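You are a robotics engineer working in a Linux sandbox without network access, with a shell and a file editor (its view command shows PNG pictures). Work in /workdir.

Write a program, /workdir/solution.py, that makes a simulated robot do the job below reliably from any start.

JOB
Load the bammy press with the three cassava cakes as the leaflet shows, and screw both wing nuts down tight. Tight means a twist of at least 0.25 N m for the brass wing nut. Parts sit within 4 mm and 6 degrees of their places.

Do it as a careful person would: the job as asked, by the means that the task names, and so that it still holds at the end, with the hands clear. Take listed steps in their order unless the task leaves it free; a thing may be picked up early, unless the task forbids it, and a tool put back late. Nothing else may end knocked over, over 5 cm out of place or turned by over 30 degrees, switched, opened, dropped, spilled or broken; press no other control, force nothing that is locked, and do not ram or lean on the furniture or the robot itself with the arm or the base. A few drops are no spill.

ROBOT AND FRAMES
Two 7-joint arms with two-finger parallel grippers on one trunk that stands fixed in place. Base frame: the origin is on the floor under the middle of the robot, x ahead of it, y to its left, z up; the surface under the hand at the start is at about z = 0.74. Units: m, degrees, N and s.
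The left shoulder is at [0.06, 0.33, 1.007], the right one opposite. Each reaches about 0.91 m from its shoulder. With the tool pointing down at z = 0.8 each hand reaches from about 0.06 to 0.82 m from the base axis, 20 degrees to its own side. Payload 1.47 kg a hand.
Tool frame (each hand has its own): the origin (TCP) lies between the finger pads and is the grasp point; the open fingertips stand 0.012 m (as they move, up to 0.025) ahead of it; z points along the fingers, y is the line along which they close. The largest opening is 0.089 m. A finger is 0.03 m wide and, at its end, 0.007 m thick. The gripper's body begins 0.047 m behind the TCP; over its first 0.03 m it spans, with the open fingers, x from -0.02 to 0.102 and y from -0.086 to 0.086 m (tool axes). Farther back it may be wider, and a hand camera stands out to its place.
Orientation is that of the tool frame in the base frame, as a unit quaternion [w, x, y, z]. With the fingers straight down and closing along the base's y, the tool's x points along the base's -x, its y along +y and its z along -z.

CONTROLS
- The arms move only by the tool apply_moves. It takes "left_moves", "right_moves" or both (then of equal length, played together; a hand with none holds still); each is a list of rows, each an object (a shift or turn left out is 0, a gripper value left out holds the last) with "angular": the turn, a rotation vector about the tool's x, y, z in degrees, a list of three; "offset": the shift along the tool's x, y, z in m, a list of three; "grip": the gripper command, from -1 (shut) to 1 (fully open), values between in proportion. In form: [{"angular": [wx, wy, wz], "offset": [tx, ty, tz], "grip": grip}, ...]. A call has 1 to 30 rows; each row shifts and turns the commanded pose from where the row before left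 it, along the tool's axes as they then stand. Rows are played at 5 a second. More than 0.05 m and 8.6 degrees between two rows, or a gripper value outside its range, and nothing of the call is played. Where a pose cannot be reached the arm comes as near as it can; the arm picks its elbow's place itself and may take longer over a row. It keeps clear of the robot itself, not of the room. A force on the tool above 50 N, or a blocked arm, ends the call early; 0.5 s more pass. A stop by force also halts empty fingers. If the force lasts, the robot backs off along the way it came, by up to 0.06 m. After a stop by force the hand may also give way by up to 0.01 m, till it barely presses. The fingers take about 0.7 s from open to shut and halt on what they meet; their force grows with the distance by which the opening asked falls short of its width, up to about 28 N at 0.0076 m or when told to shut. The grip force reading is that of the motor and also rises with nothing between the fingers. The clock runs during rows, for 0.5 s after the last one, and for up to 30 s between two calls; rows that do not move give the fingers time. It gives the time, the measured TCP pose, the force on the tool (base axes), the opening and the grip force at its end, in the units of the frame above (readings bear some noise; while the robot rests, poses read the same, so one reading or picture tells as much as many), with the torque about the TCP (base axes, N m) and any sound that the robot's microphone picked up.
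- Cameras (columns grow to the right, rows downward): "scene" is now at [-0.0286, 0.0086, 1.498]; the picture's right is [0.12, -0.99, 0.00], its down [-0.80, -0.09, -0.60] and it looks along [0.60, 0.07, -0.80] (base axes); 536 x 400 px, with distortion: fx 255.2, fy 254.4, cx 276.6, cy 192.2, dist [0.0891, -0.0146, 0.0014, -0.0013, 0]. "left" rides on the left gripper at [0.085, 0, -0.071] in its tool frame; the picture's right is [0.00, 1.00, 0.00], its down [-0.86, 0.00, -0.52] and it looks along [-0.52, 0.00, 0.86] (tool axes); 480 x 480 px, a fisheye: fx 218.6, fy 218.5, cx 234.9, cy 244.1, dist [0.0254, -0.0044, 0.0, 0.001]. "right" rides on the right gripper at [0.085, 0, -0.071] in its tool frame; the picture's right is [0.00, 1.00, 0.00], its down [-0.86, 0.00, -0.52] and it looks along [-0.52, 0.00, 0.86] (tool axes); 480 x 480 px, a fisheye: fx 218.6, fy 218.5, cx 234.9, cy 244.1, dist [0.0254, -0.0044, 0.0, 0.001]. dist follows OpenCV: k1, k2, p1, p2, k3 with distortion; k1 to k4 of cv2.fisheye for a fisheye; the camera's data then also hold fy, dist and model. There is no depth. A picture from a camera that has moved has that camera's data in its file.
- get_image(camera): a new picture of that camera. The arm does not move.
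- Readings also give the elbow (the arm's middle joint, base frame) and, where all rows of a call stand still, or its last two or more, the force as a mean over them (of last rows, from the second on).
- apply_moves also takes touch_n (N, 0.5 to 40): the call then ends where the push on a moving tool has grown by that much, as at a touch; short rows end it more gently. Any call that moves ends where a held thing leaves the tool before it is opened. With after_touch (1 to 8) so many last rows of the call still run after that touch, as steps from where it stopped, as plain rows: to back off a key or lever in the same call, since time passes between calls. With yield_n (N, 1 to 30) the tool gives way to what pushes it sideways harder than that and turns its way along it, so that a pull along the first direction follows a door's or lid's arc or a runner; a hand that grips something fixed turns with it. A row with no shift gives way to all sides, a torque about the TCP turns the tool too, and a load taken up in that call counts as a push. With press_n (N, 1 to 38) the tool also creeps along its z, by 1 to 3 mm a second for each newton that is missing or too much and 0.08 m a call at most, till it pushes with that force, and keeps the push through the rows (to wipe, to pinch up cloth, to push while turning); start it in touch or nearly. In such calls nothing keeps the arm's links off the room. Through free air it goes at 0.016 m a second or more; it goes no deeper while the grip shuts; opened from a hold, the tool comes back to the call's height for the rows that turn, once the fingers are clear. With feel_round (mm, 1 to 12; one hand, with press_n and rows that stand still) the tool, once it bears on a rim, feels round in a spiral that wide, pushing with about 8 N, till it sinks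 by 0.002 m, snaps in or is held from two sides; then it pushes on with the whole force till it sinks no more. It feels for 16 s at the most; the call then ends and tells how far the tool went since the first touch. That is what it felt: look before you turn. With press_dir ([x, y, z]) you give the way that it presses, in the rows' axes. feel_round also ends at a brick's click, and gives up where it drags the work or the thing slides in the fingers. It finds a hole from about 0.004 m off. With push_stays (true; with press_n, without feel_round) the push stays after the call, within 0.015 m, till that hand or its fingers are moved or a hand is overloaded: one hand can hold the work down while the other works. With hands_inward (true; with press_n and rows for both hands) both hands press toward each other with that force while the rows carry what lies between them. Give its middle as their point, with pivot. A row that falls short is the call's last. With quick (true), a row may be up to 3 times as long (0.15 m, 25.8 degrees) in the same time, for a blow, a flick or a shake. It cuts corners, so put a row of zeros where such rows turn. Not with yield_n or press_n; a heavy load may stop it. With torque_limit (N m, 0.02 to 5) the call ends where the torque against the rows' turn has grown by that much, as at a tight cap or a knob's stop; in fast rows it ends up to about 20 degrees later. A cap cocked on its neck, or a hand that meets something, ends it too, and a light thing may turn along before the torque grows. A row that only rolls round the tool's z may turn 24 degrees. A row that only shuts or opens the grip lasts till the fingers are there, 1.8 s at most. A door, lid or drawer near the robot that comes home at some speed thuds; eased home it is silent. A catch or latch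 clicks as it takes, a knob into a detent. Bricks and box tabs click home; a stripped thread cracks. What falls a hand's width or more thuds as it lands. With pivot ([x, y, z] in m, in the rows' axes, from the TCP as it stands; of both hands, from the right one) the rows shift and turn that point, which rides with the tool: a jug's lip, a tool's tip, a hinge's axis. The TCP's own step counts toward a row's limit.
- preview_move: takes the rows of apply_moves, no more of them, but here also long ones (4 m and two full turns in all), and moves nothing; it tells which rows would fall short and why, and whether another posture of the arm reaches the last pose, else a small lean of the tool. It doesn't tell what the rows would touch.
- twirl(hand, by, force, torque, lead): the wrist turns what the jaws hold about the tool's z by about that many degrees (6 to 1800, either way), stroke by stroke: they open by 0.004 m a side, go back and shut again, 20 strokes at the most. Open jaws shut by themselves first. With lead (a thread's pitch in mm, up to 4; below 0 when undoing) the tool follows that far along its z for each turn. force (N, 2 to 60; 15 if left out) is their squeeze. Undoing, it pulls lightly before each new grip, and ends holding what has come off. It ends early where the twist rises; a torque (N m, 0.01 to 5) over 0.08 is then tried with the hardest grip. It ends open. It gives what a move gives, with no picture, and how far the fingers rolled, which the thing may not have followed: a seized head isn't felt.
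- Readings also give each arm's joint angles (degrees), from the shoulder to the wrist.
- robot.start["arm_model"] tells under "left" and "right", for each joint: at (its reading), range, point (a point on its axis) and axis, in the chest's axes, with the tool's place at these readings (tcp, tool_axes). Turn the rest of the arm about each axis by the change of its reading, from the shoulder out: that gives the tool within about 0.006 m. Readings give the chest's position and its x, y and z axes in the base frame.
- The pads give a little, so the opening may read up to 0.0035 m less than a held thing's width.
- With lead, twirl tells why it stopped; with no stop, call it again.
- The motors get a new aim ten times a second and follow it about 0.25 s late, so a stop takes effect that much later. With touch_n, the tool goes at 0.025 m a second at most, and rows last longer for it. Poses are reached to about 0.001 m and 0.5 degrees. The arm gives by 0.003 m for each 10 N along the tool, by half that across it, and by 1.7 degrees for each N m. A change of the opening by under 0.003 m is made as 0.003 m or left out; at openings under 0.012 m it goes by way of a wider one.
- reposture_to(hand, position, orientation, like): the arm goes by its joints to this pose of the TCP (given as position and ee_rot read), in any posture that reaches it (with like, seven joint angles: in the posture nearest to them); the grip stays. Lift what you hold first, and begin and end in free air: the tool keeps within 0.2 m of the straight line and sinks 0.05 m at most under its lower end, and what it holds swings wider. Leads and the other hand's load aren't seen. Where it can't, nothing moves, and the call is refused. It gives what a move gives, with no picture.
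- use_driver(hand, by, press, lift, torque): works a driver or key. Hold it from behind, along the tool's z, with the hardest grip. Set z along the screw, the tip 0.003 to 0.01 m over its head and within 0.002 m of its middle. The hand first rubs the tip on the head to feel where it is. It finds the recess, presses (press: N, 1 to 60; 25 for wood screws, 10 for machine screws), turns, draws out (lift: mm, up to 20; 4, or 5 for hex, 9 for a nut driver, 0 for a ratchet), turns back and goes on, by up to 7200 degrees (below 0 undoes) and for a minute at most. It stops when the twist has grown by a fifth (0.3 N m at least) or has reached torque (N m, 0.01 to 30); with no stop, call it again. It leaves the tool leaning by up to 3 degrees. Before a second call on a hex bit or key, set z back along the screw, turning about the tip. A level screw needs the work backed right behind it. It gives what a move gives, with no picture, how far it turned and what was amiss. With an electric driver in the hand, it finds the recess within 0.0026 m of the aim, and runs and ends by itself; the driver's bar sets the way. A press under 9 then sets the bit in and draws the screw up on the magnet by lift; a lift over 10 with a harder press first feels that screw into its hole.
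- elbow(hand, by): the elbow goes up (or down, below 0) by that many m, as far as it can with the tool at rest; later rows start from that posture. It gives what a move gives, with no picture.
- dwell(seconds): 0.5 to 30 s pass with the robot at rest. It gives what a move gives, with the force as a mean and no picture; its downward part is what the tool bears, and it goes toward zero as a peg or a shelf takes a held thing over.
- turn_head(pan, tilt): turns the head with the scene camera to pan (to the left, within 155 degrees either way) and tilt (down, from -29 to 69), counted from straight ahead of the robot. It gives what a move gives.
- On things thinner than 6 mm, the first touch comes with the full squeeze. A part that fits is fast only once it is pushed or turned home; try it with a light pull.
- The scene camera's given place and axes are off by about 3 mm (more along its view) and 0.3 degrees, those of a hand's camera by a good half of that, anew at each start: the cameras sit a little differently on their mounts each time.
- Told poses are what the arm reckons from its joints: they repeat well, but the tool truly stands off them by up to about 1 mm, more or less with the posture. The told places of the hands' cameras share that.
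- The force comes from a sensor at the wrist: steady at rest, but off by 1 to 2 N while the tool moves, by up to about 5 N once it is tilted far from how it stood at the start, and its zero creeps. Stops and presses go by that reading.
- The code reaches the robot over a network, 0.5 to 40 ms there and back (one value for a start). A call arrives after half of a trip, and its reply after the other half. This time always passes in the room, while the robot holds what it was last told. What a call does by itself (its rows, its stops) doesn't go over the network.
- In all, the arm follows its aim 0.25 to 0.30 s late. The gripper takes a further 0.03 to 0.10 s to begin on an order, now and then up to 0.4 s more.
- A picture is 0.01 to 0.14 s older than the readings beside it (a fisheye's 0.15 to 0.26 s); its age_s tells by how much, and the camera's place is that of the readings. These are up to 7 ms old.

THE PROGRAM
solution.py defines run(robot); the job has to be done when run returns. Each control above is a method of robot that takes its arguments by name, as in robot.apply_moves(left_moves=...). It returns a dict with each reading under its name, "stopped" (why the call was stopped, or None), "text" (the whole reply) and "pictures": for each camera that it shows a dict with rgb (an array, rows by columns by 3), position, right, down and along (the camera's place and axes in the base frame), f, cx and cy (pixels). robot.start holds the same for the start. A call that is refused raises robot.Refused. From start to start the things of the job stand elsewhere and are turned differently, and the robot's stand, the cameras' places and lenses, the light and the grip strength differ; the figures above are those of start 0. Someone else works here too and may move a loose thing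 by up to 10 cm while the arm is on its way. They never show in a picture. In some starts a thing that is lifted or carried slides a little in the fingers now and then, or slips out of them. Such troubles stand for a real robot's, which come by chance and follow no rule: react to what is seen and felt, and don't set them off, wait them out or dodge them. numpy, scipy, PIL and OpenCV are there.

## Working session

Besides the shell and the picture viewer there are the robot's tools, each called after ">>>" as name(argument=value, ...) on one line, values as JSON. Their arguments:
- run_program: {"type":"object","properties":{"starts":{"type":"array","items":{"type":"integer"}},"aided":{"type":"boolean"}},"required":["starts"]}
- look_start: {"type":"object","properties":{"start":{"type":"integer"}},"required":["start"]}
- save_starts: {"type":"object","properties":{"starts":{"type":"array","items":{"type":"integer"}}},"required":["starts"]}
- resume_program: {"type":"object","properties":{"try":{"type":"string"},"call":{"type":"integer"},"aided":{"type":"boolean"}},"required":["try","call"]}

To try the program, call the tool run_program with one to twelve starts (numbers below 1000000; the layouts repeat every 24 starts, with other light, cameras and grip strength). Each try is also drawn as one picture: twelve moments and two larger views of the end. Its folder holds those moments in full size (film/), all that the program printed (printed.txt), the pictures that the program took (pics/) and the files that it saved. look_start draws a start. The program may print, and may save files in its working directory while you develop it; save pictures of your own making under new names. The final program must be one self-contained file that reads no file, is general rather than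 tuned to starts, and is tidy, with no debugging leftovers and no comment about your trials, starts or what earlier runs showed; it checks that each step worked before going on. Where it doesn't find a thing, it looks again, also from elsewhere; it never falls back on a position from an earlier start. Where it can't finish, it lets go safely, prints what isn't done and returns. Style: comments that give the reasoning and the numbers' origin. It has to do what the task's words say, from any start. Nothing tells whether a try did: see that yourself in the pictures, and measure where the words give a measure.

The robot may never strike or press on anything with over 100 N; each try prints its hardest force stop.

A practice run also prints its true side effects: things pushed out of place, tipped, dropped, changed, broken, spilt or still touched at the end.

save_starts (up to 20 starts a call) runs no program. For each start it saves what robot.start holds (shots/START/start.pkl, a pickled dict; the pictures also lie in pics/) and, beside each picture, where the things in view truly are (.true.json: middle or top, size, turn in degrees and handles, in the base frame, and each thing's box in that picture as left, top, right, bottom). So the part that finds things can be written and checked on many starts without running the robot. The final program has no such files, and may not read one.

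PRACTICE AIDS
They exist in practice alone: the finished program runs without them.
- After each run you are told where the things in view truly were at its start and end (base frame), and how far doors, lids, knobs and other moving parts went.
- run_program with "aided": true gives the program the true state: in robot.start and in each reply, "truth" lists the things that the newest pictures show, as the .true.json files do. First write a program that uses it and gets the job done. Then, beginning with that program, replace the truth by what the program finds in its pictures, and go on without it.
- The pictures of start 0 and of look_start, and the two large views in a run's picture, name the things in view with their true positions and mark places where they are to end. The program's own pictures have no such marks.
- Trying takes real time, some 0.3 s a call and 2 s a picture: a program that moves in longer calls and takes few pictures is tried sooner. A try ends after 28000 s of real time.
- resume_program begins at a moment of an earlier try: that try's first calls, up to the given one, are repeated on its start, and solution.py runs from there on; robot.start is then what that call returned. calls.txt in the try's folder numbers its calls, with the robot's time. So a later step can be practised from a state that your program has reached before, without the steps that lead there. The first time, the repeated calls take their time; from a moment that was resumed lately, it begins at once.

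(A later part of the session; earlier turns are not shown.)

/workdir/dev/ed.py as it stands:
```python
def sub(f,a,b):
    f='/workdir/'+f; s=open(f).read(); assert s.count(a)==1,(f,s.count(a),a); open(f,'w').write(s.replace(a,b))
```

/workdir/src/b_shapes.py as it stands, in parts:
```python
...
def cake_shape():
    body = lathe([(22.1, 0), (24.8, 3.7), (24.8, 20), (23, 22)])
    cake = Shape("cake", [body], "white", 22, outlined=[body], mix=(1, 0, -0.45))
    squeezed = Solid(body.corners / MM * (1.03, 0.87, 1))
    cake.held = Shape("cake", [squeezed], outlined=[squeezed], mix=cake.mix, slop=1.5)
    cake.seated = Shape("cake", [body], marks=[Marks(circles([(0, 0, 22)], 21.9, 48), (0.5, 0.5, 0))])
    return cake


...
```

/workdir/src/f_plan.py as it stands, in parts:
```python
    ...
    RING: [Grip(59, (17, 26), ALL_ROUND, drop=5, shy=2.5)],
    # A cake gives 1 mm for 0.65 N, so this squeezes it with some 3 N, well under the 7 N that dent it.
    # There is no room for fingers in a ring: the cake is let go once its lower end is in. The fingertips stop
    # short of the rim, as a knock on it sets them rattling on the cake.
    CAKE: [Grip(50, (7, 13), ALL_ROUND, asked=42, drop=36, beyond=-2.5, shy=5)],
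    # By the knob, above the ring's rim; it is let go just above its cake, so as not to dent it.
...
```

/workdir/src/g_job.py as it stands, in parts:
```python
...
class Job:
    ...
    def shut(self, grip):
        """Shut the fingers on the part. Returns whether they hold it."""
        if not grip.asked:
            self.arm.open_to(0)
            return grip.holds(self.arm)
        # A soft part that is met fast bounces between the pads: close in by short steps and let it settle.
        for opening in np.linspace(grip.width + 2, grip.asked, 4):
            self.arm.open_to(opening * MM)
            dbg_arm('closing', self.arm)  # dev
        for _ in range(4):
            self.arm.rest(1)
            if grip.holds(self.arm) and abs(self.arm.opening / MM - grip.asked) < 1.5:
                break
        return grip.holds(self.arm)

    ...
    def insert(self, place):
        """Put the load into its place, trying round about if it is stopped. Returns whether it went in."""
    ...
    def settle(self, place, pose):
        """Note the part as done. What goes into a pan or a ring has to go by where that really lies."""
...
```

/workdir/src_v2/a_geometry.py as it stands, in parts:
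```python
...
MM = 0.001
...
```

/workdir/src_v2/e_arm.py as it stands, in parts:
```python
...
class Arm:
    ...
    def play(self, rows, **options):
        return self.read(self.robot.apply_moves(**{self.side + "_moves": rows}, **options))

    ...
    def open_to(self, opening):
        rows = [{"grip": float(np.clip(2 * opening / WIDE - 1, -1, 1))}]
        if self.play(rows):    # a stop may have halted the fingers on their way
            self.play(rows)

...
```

>>> run_program(starts=[169,184,175,191,172,173,176,177,178,182], aided=false)

```text
start 169: the program ran to its end; ended at 442 s after 381 calls; force stops 0; side effects: none; picture: runs/031_start169/film.png
truly, at the start (base frame, m): drip pan middle [0.585, 0.39, 0.749], turned 82.0 degrees; pierced ring middle [0.725, 0.614, 0.759], turned -43.0 degrees; cassava cake middle [0.775, -0.106, 0.751], turned 117.0 degrees; wooden plunger middle [0.708, -0.403, 0.763], turned 81.0 degrees; pierced ring middle [0.776, 0.465, 0.759], turned 56.0 degrees; cassava cake middle [0.462, 0.035, 0.751], turned -8.0 degrees; wooden plunger middle [0.638, -0.315, 0.763], turned -8.0 degrees; pierced ring middle [0.359, 0.252, 0.759], turned 174.0 degrees; cassava cake middle [0.632, -0.198, 0.751], turned 47.0 degrees; wooden plunger middle [0.519, -0.453, 0.763], turned -17.0 degrees; press bar middle [0.77, 0.18, 0.751], turned -80.0 degrees; brass wing nut middle [0.478, 0.165, 0.752], turned 105.0 degrees; brass wing nut middle [0.364, 0.022, 0.752], turned 63.0 degrees; cassava board middle [0.538, -0.265, 0.746], turned -90.0 degrees
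truly, at the end (base frame, m): drip pan middle [0.585, 0.39, 0.749], turned 82.0 degrees; pierced ring middle [0.725, 0.614, 0.759], turned -43.0 degrees; cassava cake middle [0.779, -0.107, 0.751], turned 114.0 degrees; wooden plunger middle [0.708, -0.403, 0.763], turned 81.0 degrees; pierced ring middle [0.776, 0.465, 0.759], turned 56.0 degrees; cassava cake middle [0.462, 0.035, 0.751], turned -5.0 degrees; wooden plunger middle [0.638, -0.315, 0.763], turned -8.0 degrees; pierced ring middle [0.359, 0.252, 0.759], turned 174.0 degrees; cassava cake middle [0.695, -0.22, 0.751], turned 49.0 degrees; wooden plunger middle [0.519, -0.453, 0.763], turned -17.0 degrees; press bar middle [0.77, 0.18, 0.751], turned -80.0 degrees; brass wing nut middle [0.478, 0.165, 0.752], turned 105.0 degrees; brass wing nut middle [0.364, 0.022, 0.752], turned 63.0 degrees; cassava board middle [0.538, -0.265, 0.746], turned -90.0 degrees
real time 586 pictures 24

start 184: the program ran to its end; ended at 428 s after 369 calls; force stops 0; side effects: none; picture: runs/031_start184/film.png
truly, at the start (base frame, m): drip pan middle [0.492, 0.52, 0.749], turned 15.0 degrees; pierced ring middle [0.727, 0.558, 0.759], turned -152.0 degrees; cassava cake middle [0.686, -0.084, 0.751], turned -110.0 degrees; wooden plunger middle [0.442, 0.081, 0.763], turned -86.0 degrees; pierced ring middle [0.502, 0.685, 0.759], turned -68.0 degrees; cassava cake middle [0.744, -0.209, 0.751], turned -28.0 degrees; wooden plunger middle [0.781, -0.045, 0.763], turned 82.0 degrees; pierced ring middle [0.441, 0.266, 0.759], turned -123.0 degrees; cassava cake middle [0.661, -0.286, 0.751], turned -60.0 degrees; wooden plunger middle [0.696, -0.003, 0.763], turned 178.0 degrees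; press bar middle [0.767, 0.217, 0.751], turned -96.0 degrees; brass wing nut middle [0.691, 0.437, 0.752], turned -154.0 degrees; brass wing nut middle [0.394, -0.068, 0.752], turned 44.0 degrees; cassava board middle [0.538, -0.115, 0.746], turned -90.0 degrees
truly, at the end (base frame, m): drip pan middle [0.492, 0.52, 0.749], turned 15.0 degrees; pierced ring middle [0.727, 0.558, 0.759], turned -152.0 degrees; cassava cake middle [0.686, -0.084, 0.751], turned -115.0 degrees; wooden plunger middle [0.442, 0.081, 0.763], turned -86.0 degrees; pierced ring middle [0.502, 0.685, 0.759], turned -68.0 degrees; cassava cake middle [0.744, -0.208, 0.751], turned -33.0 degrees; wooden plunger middle [0.781, -0.045, 0.763], turned 82.0 degrees; pierced ring middle [0.441, 0.266, 0.759], turned -123.0 degrees; cassava cake middle [0.661, -0.285, 0.751], turned -60.0 degrees; wooden plunger middle [0.696, -0.003, 0.763], turned 178.0 degrees; press bar middle [0.767, 0.217, 0.751], turned -96.0 degrees; brass wing nut middle [0.691, 0.437, 0.752], turned -154.0 degrees; brass wing nut middle [0.394, -0.068, 0.752], turned 44.0 degrees
real time 651 pictures 22

start 175: the program ran to its end; ended at 350 s after 283 calls; force stops 0; side effects: none; picture: runs/031_start175/film.png
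truly, at the start (base frame, m): drip pan middle [0.378, 0.271, 0.749], turned -92.0 degrees; pierced ring middle [0.81, 0.589, 0.759], turned -153.0 degrees; cassava cake middle [0.487, -0.004, 0.751], turned -42.0 degrees; wooden plunger middle [0.811, -0.083, 0.763], turned 95.0 degrees; pierced ring middle [0.559, 0.369, 0.759], turned 58.0 degrees; cassava cake middle [0.755, -0.322, 0.751], turned 23.0 degrees; wooden plunger middle [0.659, -0.327, 0.763], turned -66.0 degrees; pierced ring middle [0.723, 0.308, 0.759], turned -141.0 degrees; cassava cake middle [0.591, -0.233, 0.759], turned -5.0 degrees; wooden plunger middle [0.337, -0.14, 0.763], turned -61.0 degrees; press bar middle [0.71, 0.078, 0.751], turned -81.0 degrees; brass wing nut middle [0.701, 0.393, 0.752], turned -134.0 degrees; brass wing nut middle [0.66, -0.145, 0.752], turned 18.0 degrees; cassava board middle [0.537, -0.218, 0.746], turned -90.0 degrees
truly, at the end (base frame, m): drip pan middle [0.378, 0.271, 0.749], turned -92.0 degrees; pierced ring middle [0.81, 0.589, 0.759], turned -153.0 degrees; cassava cake middle [0.393, 0.0, 0.751], turned -41.0 degrees; wooden plunger middle [0.811, -0.083, 0.763], turned 95.0 degrees; pierced ring middle [0.559, 0.369, 0.759], turned 58.0 degrees; cassava cake middle [0.756, -0.322, 0.751], turned 26.0 degrees; wooden plunger middle [0.659, -0.327, 0.763], turned -66.0 degrees; pierced ring middle [0.723, 0.308, 0.759], turned -141.0 degrees; cassava cake middle [0.591, -0.233, 0.759], turned -5.0 degrees; wooden plunger middle [0.337, -0.14, 0.763], turned -61.0 degrees; press bar middle [0.71, 0.078, 0.751], turned -81.0 degrees; brass wing nut middle [0.701, 0.393, 0.752], turned -134.0 degrees; brass wing nut middle [0.66, -0.145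, 0.752], turned 18.0 degrees; cassava board middle [0.537, -0.218, 0.746], turned -90.0 degrees
real time 488 pictures 24

start 191: the program ran to its end; ended at 426 s after 369 calls; force stops 0; side effects: none; picture: runs/031_start191/film.png
truly, at the start (base frame, m): drip pan middle [0.431, 0.373, 0.749], turned 81.0 degrees; pierced ring middle [0.689, 0.527, 0.759], turned 70.0 degrees; cassava cake middle [0.746, -0.391, 0.751], turned 179.0 degrees; wooden plunger middle [0.477, -0.149, 0.763], turned 21.0 degrees; pierced ring middle [0.796, 0.36, 0.759], turned -5.0 degrees; cassava cake middle [0.567, -0.474, 0.763], turned -80.0 degrees; wooden plunger middle [0.363, -0.254, 0.763], turned 168.0 degrees; pierced ring middle [0.569, 0.376, 0.759], turned 97.0 degrees; cassava cake middle [0.832, -0.251, 0.751], turned -144.0 degrees; wooden plunger middle [0.744, -0.299, 0.763], turned -53.0 degrees; press bar middle [0.723, 0.058, 0.751], turned 96.0 degrees; brass wing nut middle [0.645, 0.333, 0.752], turned 21.0 degrees; brass wing nut middle [0.825, 0.097, 0.752], turned -39.0 degrees; cassava board middle [0.57, -0.347, 0.746], turned -90.0 degrees
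truly, at the end (base frame, m): drip pan middle [0.431, 0.373, 0.749], turned 81.0 degrees; pierced ring middle [0.689, 0.527, 0.759], turned 70.0 degrees; cassava cake middle [0.747, -0.392, 0.751], turned -176.0 degrees; wooden plunger middle [0.477, -0.149, 0.763], turned 21.0 degrees; pierced ring middle [0.796, 0.36, 0.759], turned -5.0 degrees; cassava cake middle [0.566, -0.474, 0.763], turned -86.0 degrees; wooden plunger middle [0.363, -0.254, 0.763], turned 168.0 degrees; pierced ring middle [0.569, 0.376, 0.759], turned 97.0 degrees; cassava cake middle [0.835, -0.251, 0.751], turned -144.0 degrees; wooden plunger middle [0.744, -0.299, 0.763], turned -53.0 degrees; press bar middle [0.723, 0.058, 0.751], turned 96.0 degrees; brass wing nut middle [0.645, 0.333, 0.752], turned 21.0 degrees; brass wing nut middle [0.825, 0.097, 0.752], turned -39.0 degrees; cassava board middle [0.57, -0.347, 0.746], turned -90.0 degrees
real time 586 pictures 22

start 172: the program ran to its end; ended at 438 s after 371 calls; force stops 0; side effects: none; picture: runs/031_start172/film.png
truly, at the start (base frame, m): drip pan middle [0.539, 0.564, 0.749], turned -88.0 degrees; pierced ring middle [0.641, 0.674, 0.759], turned 144.0 degrees; cassava cake middle [0.496, 0.249, 0.751], turned 28.0 degrees; wooden plunger middle [0.413, 0.189, 0.763], turned 96.0 degrees; pierced ring middle [0.64, 0.522, 0.759], turned -5.0 degrees; cassava cake middle [0.45, -0.246, 0.751], turned -79.0 degrees; wooden plunger middle [0.651, -0.271, 0.763], turned 100.0 degrees; pierced ring middle [0.739, 0.408, 0.759], turned -150.0 degrees; cassava cake middle [0.667, -0.073, 0.751], turned 133.0 degrees; wooden plunger middle [0.802, 0.006, 0.763], turned -40.0 degrees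; press bar middle [0.822, 0.527, 0.751], turned -90.0 degrees; brass wing nut middle [0.341, 0.332, 0.752], turned 170.0 degrees; brass wing nut middle [0.697, 0.165, 0.752], turned -101.0 degrees; cassava board middle [0.538, -0.115, 0.746], turned -90.0 degrees
truly, at the end (base frame, m): drip pan middle [0.539, 0.564, 0.749], turned -88.0 degrees; pierced ring middle [0.641, 0.674, 0.759], turned 144.0 degrees; cassava cake middle [0.498, 0.249, 0.751], turned 28.0 degrees; wooden plunger middle [0.413, 0.189, 0.763], turned 96.0 degrees; pierced ring middle [0.64, 0.522, 0.759], turned -5.0 degrees; cassava cake middle [0.449, -0.247, 0.751], turned -83.0 degrees; wooden plunger middle [0.651, -0.271, 0.763], turned 100.0 degrees; pierced ring middle [0.739, 0.408, 0.759], turned -150.0 degrees; cassava cake middle [0.667, -0.074, 0.751], turned 139.0 degrees; wooden plunger middle [0.802, 0.006, 0.763], turned -40.0 degrees; press bar middle [0.822, 0.527, 0.751], turned -90.0 degrees; brass wing nut middle [0.341, 0.332, 0.752], turned 170.0 degrees; brass wing nut middle [0.697, 0.165, 0.752], turned -101.0 degrees
real time 613 pictures 22

start 173: the program ran to its end; ended at 451 s after 383 calls; force stops 0; side effects: none; picture: runs/031_start173/film.png
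truly, at the start (base frame, m): drip pan middle [0.351, 0.256, 0.749], turned 70.0 degrees; pierced ring middle [0.565, 0.582, 0.759], turned 15.0 degrees; cassava cake middle [0.398, -0.232, 0.751], turned 64.0 degrees; wooden plunger middle [0.479, 0.228, 0.763], turned -79.0 degrees; pierced ring middle [0.56, 0.449, 0.759], turned 84.0 degrees; cassava cake middle [0.543, -0.287, 0.751], turned 24.0 degrees; wooden plunger middle [0.838, -0.128, 0.763], turned 26.0 degrees; pierced ring middle [0.679, 0.492, 0.759], turned 64.0 degrees; cassava cake middle [0.638, 0.005, 0.751], turned -144.0 degrees; wooden plunger middle [0.728, -0.151, 0.763], turned 67.0 degrees; press bar middle [0.757, 0.271, 0.751], turned -90.0 degrees; brass wing nut middle [0.468, 0.605, 0.752], turned -123.0 degrees; brass wing nut middle [0.729, 0.043, 0.752], turned 55.0 degrees; cassava board middle [0.46, -0.132, 0.746], turned -85.0 degrees
truly, at the end (base frame, m): drip pan middle [0.351, 0.256, 0.749], turned 70.0 degrees; pierced ring middle [0.565, 0.582, 0.759], turned 15.0 degrees; cassava cake middle [0.398, -0.233, 0.751], turned 59.0 degrees; wooden plunger middle [0.479, 0.228, 0.763], turned -79.0 degrees; pierced ring middle [0.56, 0.449, 0.759], turned 84.0 degrees; cassava cake middle [0.544, -0.288, 0.751], turned 25.0 degrees; wooden plunger middle [0.838, -0.128, 0.763], turned 26.0 degrees; pierced ring middle [0.679, 0.492, 0.759], turned 64.0 degrees; cassava cake middle [0.64, 0.004, 0.751], turned -147.0 degrees; wooden plunger middle [0.728, -0.151, 0.763], turned 67.0 degrees; press bar middle [0.757, 0.271, 0.751], turned -90.0 degrees; brass wing nut middle [0.468, 0.605, 0.752], turned -123.0 degrees; brass wing nut middle [0.729, 0.043, 0.752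], turned 55.0 degrees
real time 614 pictures 22

start 176: the program ran to its end; ended at 460 s after 385 calls; force stops 0; side effects: bammy cake0 broken; bammy cake1 broken; picture: runs/031_start176/film.png
truly, at the start (base frame, m): drip pan middle [0.38, 0.365, 0.749], turned -81.0 degrees; pierced ring middle [0.743, 0.257, 0.759], turned 178.0 degrees; cassava cake middle [0.403, -0.192, 0.763], turned -71.0 degrees; wooden plunger middle [0.837, -0.271, 0.763], turned -173.0 degrees; pierced ring middle [0.53, 0.393, 0.759], turned -75.0 degrees; cassava cake middle [0.502, 0.013, 0.751], turned -61.0 degrees; wooden plunger middle [0.378, 0.062, 0.763], turned -178.0 degrees; pierced ring middle [0.647, 0.317, 0.759], turned -158.0 degrees; cassava cake middle [0.653, -0.426, 0.751], turned 145.0 degrees; wooden plunger middle [0.751, -0.358, 0.763], turned 145.0 degrees; press bar middle [0.799, -0.029, 0.751], turned 87.0 degrees; brass wing nut middle [0.703, 0.458, 0.752], turned -46.0 degrees; brass wing nut middle [0.701, -0.144, 0.752], turned 153.0 degrees; cassava board middle [0.468, -0.257, 0.746], turned -67.0 degrees
truly, at the end (base frame, m): drip pan middle [0.38, 0.365, 0.749], turned -81.0 degrees; pierced ring middle [0.743, 0.257, 0.759], turned 178.0 degrees; cassava cake middle [0.402, -0.194, 0.763], turned -68.0 degrees; wooden plunger middle [0.837, -0.271, 0.763], turned -173.0 degrees; pierced ring middle [0.53, 0.393, 0.759], turned -75.0 degrees; cassava cake middle [0.503, 0.013, 0.751], turned -58.0 degrees; wooden plunger middle [0.378, 0.062, 0.763], turned -178.0 degrees; pierced ring middle [0.647, 0.317, 0.759], turned -158.0 degrees; cassava cake middle [0.652, -0.427, 0.751], turned 139.0 degrees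; wooden plunger middle [0.751, -0.358, 0.763], turned 145.0 degrees; press bar middle [0.799, -0.029, 0.751], turned 87.0 degrees; brass wing nut middle [0.703, 0.458, 0.752], turned -46.0 degrees; brass wing nut middle [0.701, -0.144, 0.752], turned 153.0 degrees; cassava board middle [0.468, -0.257, 0.746], turned -67.0 degrees
real time 700 pictures 22

start 177: the program ran to its end; ended at 215 s after 165 calls; force stops 0; side effects: none; picture: runs/031_start177/film.png
truly, at the start (base frame, m): drip pan middle [0.54, 0.501, 0.749], turned 59.0 degrees; pierced ring middle [0.79, 0.545, 0.759], turned 58.0 degrees; cassava cake middle [0.499, -0.12, 0.758], turned 32.0 degrees; wooden plunger middle [0.705, -0.305, 0.763], turned 100.0 degrees; pierced ring middle [0.724, 0.361, 0.759], turned -41.0 degrees; cassava cake middle [0.594, -0.163, 0.758], turned 33.0 degrees; wooden plunger middle [0.317, -0.145, 0.763], turned -51.0 degrees; pierced ring middle [0.412, 0.046, 0.759], turned -86.0 degrees; cassava cake middle [0.568, -0.392, 0.763], turned -170.0 degrees; wooden plunger middle [0.766, -0.108, 0.763], turned -73.0 degrees; press bar middle [0.738, 0.115, 0.751], turned -83.0 degrees; brass wing nut middle [0.585, 0.303, 0.752], turned 11.0 degrees; brass wing nut middle [0.74, -0.228, 0.752], turned 2.0 degrees; cassava board middle [0.538, -0.265, 0.746], turned -90.0 degrees
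truly, at the end (base frame, m): drip pan middle [0.54, 0.501, 0.749], turned 59.0 degrees; pierced ring middle [0.79, 0.545, 0.759], turned 58.0 degrees; cassava cake middle [0.499, -0.119, 0.758], turned 32.0 degrees; wooden plunger middle [0.705, -0.305, 0.763], turned 100.0 degrees; pierced ring middle [0.724, 0.361, 0.759], turned -41.0 degrees; cassava cake middle [0.594, -0.163, 0.758], turned 33.0 degrees; wooden plunger middle [0.317, -0.145, 0.763], turned -51.0 degrees; pierced ring middle [0.412, 0.046, 0.759], turned -86.0 degrees; cassava cake middle [0.568, -0.391, 0.763], turned -166.0 degrees; wooden plunger middle [0.766, -0.108, 0.763], turned -73.0 degrees; press bar middle [0.738, 0.115, 0.751], turned -83.0 degrees; brass wing nut middle [0.585, 0.303, 0.752], turned 11.0 degrees; brass wing nut middle [0.74, -0.228, 0.752], turned 2.0 degrees; cassava board middle [0.538, -0.265, 0.746], turned -90.0 degrees
real time 352 pictures 18

start 178: the program ran to its end; ended at 356 s after 293 calls; force stops 0; side effects: none; picture: runs/031_start178/film.png
truly, at the start (base frame, m): drip pan middle [0.461, 0.3, 0.749], turned 78.0 degrees; pierced ring middle [0.872, 0.451, 0.759], turned 62.0 degrees; cassava cake middle [0.64, -0.044, 0.76], turned -153.0 degrees; wooden plunger middle [0.747, -0.177, 0.763], turned 105.0 degrees; pierced ring middle [0.707, 0.521, 0.759], turned 63.0 degrees; cassava cake middle [0.774, -0.091, 0.751], turned 91.0 degrees; wooden plunger middle [0.514, 0.101, 0.763], turned 12.0 degrees; pierced ring middle [0.53, 0.513, 0.759], turned -173.0 degrees; cassava cake middle [0.538, 0.012, 0.751], turned -125.0 degrees; wooden plunger middle [0.669, -0.371, 0.763], turned 66.0 degrees;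 press bar middle [0.769, 0.195, 0.751], turned 87.0 degrees; brass wing nut middle [0.682, 0.411, 0.752], turned -138.0 degrees; brass wing nut middle [0.865, -0.148, 0.752], turned -158.0 degrees; cassava board middle [0.591, -0.178, 0.746], turned -97.0 degrees
truly, at the end (base frame, m): drip pan middle [0.461, 0.3, 0.749], turned 78.0 degrees; pierced ring middle [0.872, 0.451, 0.759], turned 62.0 degrees; cassava cake middle [0.64, -0.044, 0.76], turned -153.0 degrees; wooden plunger middle [0.747, -0.177, 0.763], turned 105.0 degrees; pierced ring middle [0.707, 0.521, 0.759], turned 63.0 degrees; cassava cake middle [0.775, -0.09, 0.751], turned 91.0 degrees; wooden plunger middle [0.514, 0.101, 0.763], turned 12.0 degrees; pierced ring middle [0.53, 0.513, 0.759], turned -173.0 degrees; cassava cake middle [0.539, 0.012, 0.751], turned -121.0 degrees; wooden plunger middle [0.669, -0.371, 0.763], turned 66.0 degrees; press bar middle [0.769, 0.195, 0.751], turned 87.0 degrees; brass wing nut middle [0.682, 0.411, 0.752], turned -138.0 degrees; brass wing nut middle [0.865, -0.148, 0.752], turned -158.0 degrees
real time 547 pictures 24

start 182: the program ran to its end; ended at 447 s after 383 calls; force stops 0; side effects: none; picture: runs/031_start182/film.png
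truly, at the start (base frame, m): drip pan middle [0.473, 0.503, 0.749], turned -116.0 degrees; pierced ring middle [0.821, 0.434, 0.759], turned 157.0 degrees; cassava cake middle [0.485, 0.091, 0.751], turned -88.0 degrees; wooden plunger middle [0.72, -0.198, 0.763], turned 146.0 degrees; pierced ring middle [0.474, 0.232, 0.759], turned 39.0 degrees; cassava cake middle [0.566, -0.34, 0.763], turned -116.0 degrees; wooden plunger middle [0.717, -0.38, 0.763], turned 63.0 degrees; pierced ring middle [0.666, 0.529, 0.759], turned -34.0 degrees; cassava cake middle [0.723, -0.277, 0.751], turned 100.0 degrees; wooden plunger middle [0.324, -0.277, 0.763], turned -22.0 degrees; press bar middle [0.684, 0.103, 0.751], turned -88.0 degrees; brass wing nut middle [0.719, 0.306, 0.752], turned 156.0 degrees; brass wing nut middle [0.771, 0.07, 0.752], turned 113.0 degrees
truly, at the end (base frame, m): drip pan middle [0.473, 0.503, 0.749], turned -116.0 degrees; pierced ring middle [0.821, 0.434, 0.759], turned 157.0 degrees; cassava cake middle [0.484, 0.09, 0.751], turned -93.0 degrees; wooden plunger middle [0.72, -0.198, 0.763], turned 146.0 degrees; pierced ring middle [0.474, 0.232, 0.759], turned 39.0 degrees; cassava cake middle [0.567, -0.34, 0.763], turned -110.0 degrees; wooden plunger middle [0.717, -0.38, 0.763], turned 63.0 degrees; pierced ring middle [0.666, 0.529, 0.759], turned -34.0 degrees; cassava cake middle [0.724, -0.276, 0.751], turned 94.0 degrees; wooden plunger middle [0.324, -0.277, 0.763], turned -22.0 degrees; press bar middle [0.684, 0.103, 0.751], turned -88.0 degrees; brass wing nut middle [0.719, 0.306, 0.752], turned 156.0 degrees; brass wing nut middle [0.771, 0.07, 0.752], turned 113.0 degrees; cassava board middle [0.557, -0.234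, 0.746], turned -84.0 degrees
real time 609 pictures 22
```

```bash
cd /workdir; grep -H TRIAL runs/031_*/debug.txt | sed 's/runs.031_start//; s/.debug.txt:TRIAL//' | sort -k2,2
```

```text
173 d42 right sq 544,-287 44.1/2.7 43.7/3.4 44.1/2.7 43.7/3.4 43.7/3.0 44.1/2.8 43.7/3.1 44.1/2.9 44.1/3.0 43.7/2.7 43.7/2.6 43.7/3.1
175 d42 right sq 390,-1 43.6/3.0 43.6/3.1 43.6/2.8 43.6/2.8 43.6/2.9 43.6/2.7 43.2/3.4 43.2/2.8 43.2/2.8 43.2/3.3 43.2/2.8 43.2/2.7
176 d42 left sq 503,14 43.2/3.4 42.8/1.7 42.8/1.2! 42.5/1.2 42.8/1.3! 42.5/1.5! 42.1/1.7! 42.5/1.6 42.8/0.9! 42.5/1.4 42.5/1.3! 42.8/1.2!
182 d42 right sq 721,-277 43.5/3.1 43.6/3.2 43.6/3.4 43.6/2.9 43.6/3.1 43.2/2.6 43.2/3.4 43.2/2.8 43.2/2.8 43.2/2.7 43.2/2.6 43.2/2.7
184 d42 right sq 744,-210 43.7/3.3 43.7/3.2 43.3/3.0 43.3/3.1 43.3/3.1 43.3/2.7 43.3/2.8 43.3/3.0 43.3/2.5 43.3/3.1 43.3/2.7 43.7/2.8
169 d43 right pitched 776,-107 44.1/2.1 44.1/2.6 43.7/2.4 43.7/2.4 43.8/2.0 43.7/1.8 42.7/1.7 43.7/1.9 42.8/2.4 43.0/1.3 43.7/1.4 43.0/1.5
172 d43 right sq 666,-74 44.0/2.5 44.3/3.3 44.0/2.6 44.3/2.6 44.0/2.5 44.0/2.3 44.0/2.6 44.0/3.0 44.0/2.4 44.0/2.6 43.5/2.7 44.0/2.5
173 d43 left sq 639,5 44.4/2.4 44.4/2.1 44.8/2.7 44.1/2.6 44.4/2.4 44.8/2.1 44.8/2.5 44.1/2.5 44.4/2.5 44.4/2.3 44.4/2.6 44.4/2.6
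176 d43 right sq 655,-425 44.3/2.8 43.2/3.5 43.9/2.4 43.9/2.8 43.9/1.4! 43.6/1.5 43.6/1.3! 42.1/2.1 43.2/1.4 42.5/1.9 42.5/1.6 42.5/1.8
178 d43 right pitched 773,-90 44.1/2.6 44.1/2.1 44.1/2.4 44.1/2.3 44.1/2.3 44.1/2.5 44.1/2.4 44.1/2.2 44.1/2.4 44.1/2.3 44.1/2.4 44.1/2.3
182 d43 right sq 564,-341 43.9/2.9 43.9/2.3 43.9/2.4 43.9/2.8 43.9/2.8 43.9/2.8 43.9/2.7 43.9/2.5 43.9/2.7 43.9/2.8 43.9/2.5 43.7/2.6
184 d43 right sq 686,-84 44.5/3.1 44.1/2.7 44.1/2.1 44.1/2.4 44.1/2.9 44.1/2.6 42.9/2.1! 43.3/1.9 43.7/1.8 43.3/1.9 43.7/1.7! 43.0/1.8
191 d43 right sq 568,-474 44.6/2.5 44.6/2.1 44.6/2.2 43.9/2.3 43.9/2.3 43.9/2.0 43.9/2.5 43.9/2.1 43.9/2.1 43.9/2.3 43.9/2.1 43.9/2.4
182 d44 left sq 484,90 44.8/2.2 44.8/2.1 45.2/1.8 44.8/2.0 44.5/2.2 44.8/1.9 44.8/1.6 44.5/1.8 44.8/1.6 44.5/2.0 44.8/1.7 44.5/1.8
191 d44 right pitched 832,-251 45.2/2.3 45.2/2.2 45.2/2.3 45.2/2.0 45.2/2.5 45.2/2.2 45.2/2.2 45.2/2.1 45.2/1.9 44.9/2.1 45.2/2.1 45.2/2.0
169 e43 left sq 463,34 44.1/2.3 44.1/2.8 44.1/2.9 44.1/2.7 44.1/2.9 44.1/2.9 44.1/2.7 44.4/2.9 44.1/2.6 44.1/2.7 44.1/2.4 44.1/2.6
172 e43 right sq 448,-247 44.0/2.9 44.0/2.9 44.0/2.5 44.0/2.7 44.0/2.8 44.0/3.1 44.0/2.9 44.0/2.9 44.0/2.6 44.0/2.7 44.0/2.8 44.0/2.9
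173 e43 right sq 399,-232 44.4/2.4 44.4/2.3 44.4/2.5 44.4/2.4 44.4/2.7 44.4/2.5 44.4/2.6 44.4/2.6 44.8/2.4 44.8/2.3 44.4/2.4 44.4/2.4
176 e43 right sq 404,-191 43.6/1.7! 43.9/1.3! 43.6/1.7 43.6/1.3!r 43.6/1.7 43.6/1.7! 43.6/0.7!r 43.2/1.0 42.8/1.1 43.2/0.8 42.1/1.8 43.6/0.8
177 e43 right sq 570,-392 44.1/2.4 44.5/3.0 44.5/2.9 44.5/2.7 44.4/2.6 44.2/2.7 44.4/2.8 44.4/2.7 44.1/2.7 44.1/2.7 44.1/2.8 44.1/2.7
178 e43 right sq 537,13 44.4/2.8 43.7/3.3 44.1/3.0 44.4/2.6 44.4/2.9 44.4/2.9 44.1/2.7 44.1/2.9 44.1/2.8 43.7/3.2 43.7/2.9 44.1/2.7
169 o43 right sq 697,-220 44.4/2.8 44.1/2.5 44.1/2.5 44.1/2.3 44.1/2.3 43.7/2.7 43.0/2.6 44.1/2.0 44.1/2.5 44.1/2.5 44.0/2.7 43.7/2.9
172 o43 left sq 495,247 44.0/2.2 44.0/2.7 43.5/2.3 44.0/1.7 44.0/2.4 44.0/2.3 43.5/2.5 43.5/2.2 44.0/1.6 43.5/1.8 43.5/1.4! 44.0/1.7
175 o43 right sq 754,-323 44.0/2.4 44.0/2.4 44.0/2.4 43.6/2.7 44.0/2.1! 43.6/2.4 43.6/2.0! 44.0/1.9 43.6/2.4 43.6/1.9 44.0/1.5 43.6/2.3
184 o43 right sq 660,-286 44.5/2.8 44.5/2.8 44.5/2.6 44.5/2.7 44.5/2.5 44.5/3.0 44.5/2.5 44.5/2.6 44.5/2.6 44.5/2.4 44.1/2.6 44.5/2.7
191 o43 right sq 747,-392 43.9/2.5 43.9/2.4 44.6/2.4 44.6/2.5 44.6/2.4 44.6/2.3 44.6/2.3 44.6/2.9 43.9/2.2 43.9/1.9 43.9/2.0 43.9/2.5
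```

```bash
cd /workdir; cat > dev/p4.py <<'EOF'
import sys; sys.path.insert(0,'dev')
from ed import sub
sub('src/g_job.py','''        # A soft part that is met fast bounces between the pads: close in by short steps and let it settle.
        for opening in np.linspace(grip.width + 2, grip.asked, 4):
''','''        # A soft part that is met fast, or squeezed by several steps, rattles between the pads and is dented.
        for opening in (grip.width + 4, grip.asked):
''')
sub('src/g_job.py','abs(self.arm.opening / MM - grip.asked) < 1.5','abs(self.arm.opening / MM - grip.asked) < 2.5')
sub('src/e_arm.py','''        if self.play(rows):    # a stop may have halted the fingers on their way
''','''        if self.play(rows) and abs(self.opening - opening) > 3 * MM:    # a stop has halted the fingers on their way
''')
sub('src/f_plan.py','asked=42','asked=43')
sub('src/f_plan.py','A cake gives 1 mm for 0.65 N, so this squeezes it with some 3 N','A cake gives 1 mm for 0.5 N, so this squeezes it with some 3 N')
sub('src/b_shapes.py','(1.03, 0.87, 1)','(1.025, 0.89, 1)')
EOF
python dev/p4.py; cat dev/t15.py dev/t16.py; cat dev/t8.py; cat src/c_view.py
```

```text
exec(open('/workdir/dev/t8.py').read())
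import re
def dbg(*a): pass
body=CAKE.solids[0]
def squashed(a,b,h=1):
    s=Solid(body.corners/MM*(a,b,h)); return Shape('cake',[s],outlined=[s],mix=CAKE.mix)
SQ={k:squashed(*k) for k in ((1,1),(1,.96),(1,.92),(1.02,.93),(1.03,.87),(.96,.96))}
for run in ('029_start160','029_start154','029_start145','028_start122','028_start121','021_start95','020_start75','029_start147'):
    V=load(run); pic=None; kind=None
    for l in open(f'/workdir/runs/{run}/debug.txt'):
        m=re.match(r'\s+pic (\d+)',l)
        if m: pic=int(m[1])
        m=re.match(r'\s+measured (\S+) cake .*lean 0 \|',l)
        if m: kind=(pic,float(m[1]))
        if l.startswith('   down') and kind:
            if kind[1]<.8:
                vs=V[kind[0]-1:kind[0]+1]; W=world_of(vs[1]); t=min(W.of(CAKE),key=lambda t:apart(t.pose,vs[1].tool)); tr=min(true_of(vs[1],'cake'),key=lambda x:np.linalg.norm(x['centre']-t.middle))['centre']
                others=W.bodies(t,t.pose); out=[]
                for k,s in SQ.items():
                    f=max((Fit(vs,s,standing(*tr[:2],tr[2]-.011,y),SLIDING,(4,2.5,2),others) for y in (range(0,180,30) if k[0]!=k[1] else [0])),key=lambda f:f.score)
                    out.append('%.2f(%.1f,%d)'%(f.score,1e3*np.linalg.norm(f.pose[:2,3]-tr[:2]),heading(f.pose)%180))
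                print(run[4:],kind,'yaw known %d'%(heading(t.pose)%180),*out)
            kind=None
exec(open('/workdir/dev/t15.py').read().split("SQ=")[0])
SQ={b:squashed(1,b) for b in (1,.98,.96,.94,.92,.9)}
V=load('029_start160'); print([t for t in true_of(V[47],'cake')][:1])
for run in sorted(glob.glob('/workdir/runs/029_*'))+['/workdir/runs/028_start121']:
    run=run.split('/')[-1]; V=load(run); L=open(f'/workdir/runs/{run}/debug.txt').read().split('\n'); kind=None; chat=0
    for l in L:
        if l.startswith('=='): kind=l.split()[1]; chat=0
        if 'left the tool' in l: chat+=1
        m=re.match(r'\s+set down #\d+ t (\d+)',l)
        if m and kind=='cake':
            t0=int(m[1]); i0=max(i for i,v in enumerate(V) if v.log['last']['t']<t0); out=[]; c=None
            for i in range(i0+1,min(i0+40,len(V))):
                v=V[i]
                if v.log['tag']!='examine': continue
                W=world_of(v)
                if c is None:
                    old=world_of(V[i0]); t=max(W.loose(CAKE),key=lambda t:min(apart(t.pose,o.pose) for o in old.of(CAKE))); c=t.middle; yaw=heading(t.pose)
                T=[x for x in true_of(v,'cake') if np.linalg.norm(x['centre']-c)<.012 and x['tilt'] in(0,180)]
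                if not T or np.linalg.norm(v.eye-c)>.2: continue
                tr=T[0]['centre']; sc={b:max(Fit([v],s,standing(*tr[:2],tr[2]-.011,y),SLIDING,(4,2.5,2),slop=.6).score for y in range(0,180,30)) for b,s in SQ.items()}
                b=max(sc,key=sc.get); out.append('%ds:%.2f(%.2f/%.2f)'%(v.log['last']['t']-t0,b,sc[b],sc[1]))
            print(run[4:],'chatter',chat,*out)
exec(open('/workdir/dev/lib.py').read())
def world_of(v):
    W=World.__new__(World); W.area=(np.array([.23,-.6]),np.array([1.09,.84])); W.failed=[]; W.things=[]
    for n,p,f in v.log['world']:
        t=Thing(SH[n],p); t.fixed=f; W.things.append(t)
    return W
def true_of(v,name): return [t for t in v.log['truth'] if NAMES.get(t['name'])==name]


# ---------------------------------------------------------------- pictures

TABLE_COLOUR = np.array([88.0, 110.0, 134.0])    # the blue of the table under even light


def sample(image, pixels):
    """The image's values at pixels of any shape (..., 2), interpolated."""
    flat = pixels.reshape(-1, pixels.shape[-2] if pixels.ndim > 2 else 1, 2).astype(np.float32)
    values = cv2.remap(image, flat, None, cv2.INTER_LINEAR)
    return values.reshape(pixels.shape[:-1] + image.shape[2:])


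class View:
    """A picture of a hand's fisheye camera, with the place that it was taken from."""

    def __init__(self, picture, tool, opening, mount, bias):
        left, _, right = np.linalg.svd(np.array([picture["right"], picture["down"], picture["along"]]).T)
        self.told = bias @ frame(picture["position"], left @ right)
        self.focal = np.array([picture["f"], picture["fy"]])
        self.centre = np.array([picture["cx"], picture["cy"]])
        self.dist = np.r_[picture["dist"][::-1], 1.0]
        self.tool, self.opening = tool, opening
        self.remount(mount)
        # Each camera has its own cast and exposure: scale the channels till the table has its usual blue.
        image = cv2.GaussianBlur(picture["rgb"].astype(np.float32), (0, 0), 0.6)
        some = image[:300:3, ::3].reshape(-1, 3)
        blue = some[(some[:, 2] > 1.25 * some[:, 0]) & (some[:, 2] > 1.08 * some[:, 1]) & (some[:, 2] > 50)]
        gain = TABLE_COLOUR / np.median(blue, 0) if len(blue) > 300 else np.ones(3)
        self.image = image * gain.astype(np.float32)
        rows, columns = np.indices(image.shape[:2])
        self.lit = np.hypot(rows - self.centre[1], columns - self.centre[0]) < 238    # the fisheye's circle
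        self.lit[:2] = self.lit[-2:] = self.lit[:, :2] = self.lit[:, -2:] = False

    def clear(self):
        """The pixels that show the room and not the hand, with a few to spare."""
        grid = np.indices(self.lit.shape)[::-1, ::4, ::4].transpose(1, 2, 0)
        seen = self.shows(self.eye + self.rays(grid.reshape(-1, 2))).reshape(grid.shape[:2])
        return cv2.resize(cv2.erode(seen.astype(np.float32), np.ones((3, 3))), self.lit.shape[::-1])

    @functools.lru_cache(32)
    def pixels_of(self, colour):
        """1 where the picture has that colour. Ratios to the table's colour hold in light and shade."""
        red, light, blue = np.log((self.image + 4) / (TABLE_COLOUR + 4)).transpose(2, 0, 1)
        warm, green = red - blue, light - (red + blue) / 2
        grey = (warm > 0.35) & (warm < 0.8) & (abs(green) < 0.08)
        return {"blue": (abs(warm) < 0.2) & (light > -0.6), "paper": (warm > 0.35) & (green < 0.05),
                "grey": grey, "white": grey & (light > 0.1), "steel": np.clip(warm / 0.25 - 0.6, 0, 1) * (warm < 0.7),
                "brown": (warm > 0.75) & (green < -0.03), "tan": (warm > 0.8) & (green > 0) & (green < 0.11 * warm),
                "brass": (warm > 0.65) & (green > 0.12 * warm), "green": (warm < 0.6) & (green > 0.15)}[colour].astype(np.float32)

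    def remount(self, mount):
        """Correct the told place by the mount's error: a shift and a turn along the camera's axes."""
        self.pose = nudged(self.told, mount, self.told[:3, :3])
        self.eye = self.pose[:3, 3]

    def move(self, correction):
        """Correct the arm's reckoning of where the picture was taken."""
        self.told, self.pose, self.tool = correction @ self.told, correction @ self.pose, correction @ self.tool
        self.eye = self.pose[:3, 3]

    def project(self, points):
        local = (np.asarray(points) - self.eye) @ self.pose[:3, :3]
        off = np.hypot(local[..., 0], local[..., 1])
        angle = np.arctan2(off, local[..., 2])
        scale = angle * np.polyval(self.dist, angle ** 2) / np.maximum(off, 1e-12)
        return local[..., :2] * scale[..., None] * self.focal + self.centre

    def rays(self, pixels):
        flat = (np.asarray(pixels, float) - self.centre) / self.focal
        angle = bent = np.linalg.norm(flat, axis=-1)
        for _ in range(5):
            angle = bent / np.polyval(self.dist, angle ** 2)
        local = np.concatenate([unit(flat) * np.sin(angle)[..., None], np.cos(angle)[..., None]], -1)
        return local @ self.pose[:3, :3].T

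    def on_level(self, pixels, z):
        rays = self.rays(pixels)
        return self.eye + rays * ((z - self.eye[2]) / np.minimum(rays[..., 2:], -1e-3))

    def depth(self, things, points):
        """Distance from the eye, on the way through each point, to the first of the (shape, pose) things."""
        result = np.full(len(points), np.inf)
        rays = unit(points - self.eye)
        for shape, pose in things:
            eye, local = carry(inverse(pose), self.eye), rays @ pose[:3, :3]
            for solid in shape.solids:
                result = np.minimum(result, solid.entry(eye, local))
        return result

    def shows(self, points, things=()):
        """Which points lie in the picture and are hidden neither by the hand nor by the things."""
        columns, rows = np.clip(self.project(points), 0, np.array(self.lit.shape[::-1]) - 1).round().astype(int).T
        cover = self.depth([(hand_shape(round(self.opening / MM)), self.tool), *things], points)
        return self.lit[rows, columns] & (cover > np.linalg.norm(points - self.eye, axis=1) - 1 * MM)


# ---------------------------------------------------------------- fitting a shape to pictures

def traces(view, shape, pose, others):
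    """The visible lines of a shape, in groups: points, tangents, outward directions, mix, width."""
    eye = carry(inverse(pose), view.eye)
    groups = [(m.points, m.tangents, m.outward, m.mix, m.width) for m in shape.marks if eye[2] > m.points[:, 2].min()]
    if shape.outlined:
        points, tangents, outward = map(np.vstack, zip(*[solid.contour(eye) for solid in shape.outlined]))
        # Only the outer outline counts: where the part lies over itself there is little to see.
        aside = unit(np.cross(tangents, points - eye))
        aside *= np.sign((aside * outward).sum(1))[:, None]
        free = np.isinf(view.depth([(shape, pose)], carry(pose, points + 0.6 * MM * aside)))
        groups.append((points[free], tangents[free], aside[free], shape.mix, 0.0))
    for points, tangents, outward, mix, width in groups:
        seen = view.shows(carry(pose, points), [(shape, pose), *others])
        if seen.any():
            yield points[seen], tangents[seen], outward[seen], mix, width


def seek(view, pose, trace, reach):
    """Look across each point of a trace for its line: pixel found, the normal there, and the contrast."""
    points, tangents, outward, mix, width = trace
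    pixels = view.project(carry(pose, points))
    along = unit(view.project(carry(pose, points + 0.1 * MM * tangents)) - pixels)
    out = view.project(carry(pose, points + 0.1 * MM * outward)) - pixels
    normal = along[:, ::-1] * [1, -1]
    per_metre = (normal * out).sum(1) / (0.1 * MM)
    normal *= np.sign(per_metre)[:, None]
    steps = np.arange(-reach, reach + 0.1, 0.5)
    grey = view.image @ mix.astype(np.float32)

    def profile(offset):
        line = pixels[:, None] + (steps + np.reshape(offset, (-1, 1)))[..., None] * normal[:, None]
        return sum(sample(grey, line + k * along[:, None]) for k in (-1, 0, 1)) / 3

    if width:
        flank = width * abs(per_metre) / 2 + 1.3
        inner = np.maximum(flank - 2.3, 0)
        rise, fall = profile(-inner) - profile(-flank), profile(inner) - profile(flank)
        response = (rise + fall) / 2 - 0.2 * abs(rise - fall)
    else:
        response = profile(-1.0) - profile(1.0)
    before, peak, after = response[:, :-2], response[:, 1:-1], response[:, 2:]
    peaks = np.where((peak >= before) & (peak >= after), np.maximum(peak, 0), 0)
    best = np.arange(len(peaks)), (peaks * (1 - 0.4 * (steps[1:-1] / reach) ** 2)).argmax(1)    # the nearer the better
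    bend = np.maximum(2 * peak[best] - before[best] - after[best], 1e-6)
    offset = steps[1:-1][best[1]] + np.clip(0.25 * (after[best] - before[best]) / bend, -0.25, 0.25)
    return pixels + offset[:, None] * normal, normal, peaks[best]


class Fit:
    """The pose that lays a shape's lines on those of the pictures.

    spread says how far off the guess may be (m and degrees, along axes); reaches are the search
    widths in pixels, round by round. With mount given, the camera's mount is fitted as well.
    score is the share of the visible lines that were found where the fitted pose puts them;
    slop widens what counts as there, for things very near the camera.
    """

    MOUNT_SPREAD = np.array([3 * MM, 3 * MM, 5 * MM, 0.3, 0.3, 0.3])    # from the robot's description

    def __init__(self, views, shape, guess, spread, reaches=(6, 4, 2.5, 2), others=(), axes=np.eye(3), mount=None, slop=1):
        spread = np.r_[spread, self.MOUNT_SPREAD] if mount is not None else np.array(spread, float)
        state = np.zeros(len(spread)) if mount is None else np.r_[np.zeros(6), mount] / spread
        self.pose, self.mount, self.score, self.count = guess, mount, 0.0, 0

        def settle(state):
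            self.pose = nudged(guess, (state * spread)[:6], axes)
            if mount is not None:
                self.mount = (state * spread)[6:]
                for view in views:
                    view.remount(self.mount)

        def misses(state):
            settle(state)
            return np.concatenate([((view.project(carry(self.pose, points)) - pixels) * normal).sum(1)
                                   for view, points, pixels, normal, _ in found])

        for reach in reaches:
            settle(state)
            found = [(view, trace[0], *seek(view, self.pose, trace, reach))
                     for view in views for trace in traces(view, shape, self.pose, others)]
            self.count = sum(len(entry[1]) for entry in found)
            if self.count < 8:
                self.score = 0.0
                return
            contrast = np.concatenate([entry[4] for entry in found])
            trust = contrast ** 2 / (contrast ** 2 + 8.0 ** 2)
            miss = misses(state)
            slopes = np.array([(misses(state + 1e-3 * step) - miss) / 1e-3 for step in np.eye(len(state))]).T
            change = np.zeros(len(state))
            for width in np.geomspace(reach / 2, reach / 5, 6):
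                weight = trust / (1 + ((miss + slopes @ change) / width) ** 2) ** 2
                normal_matrix = slopes.T @ (slopes * weight[:, None]) + np.eye(len(state))
                change = -np.linalg.solve(normal_matrix, slopes.T @ (weight * miss) + state)
            state = state + change
            self.score = float(np.mean((abs(misses(state)) < slop * shape.slop) & (contrast > 5)))
```

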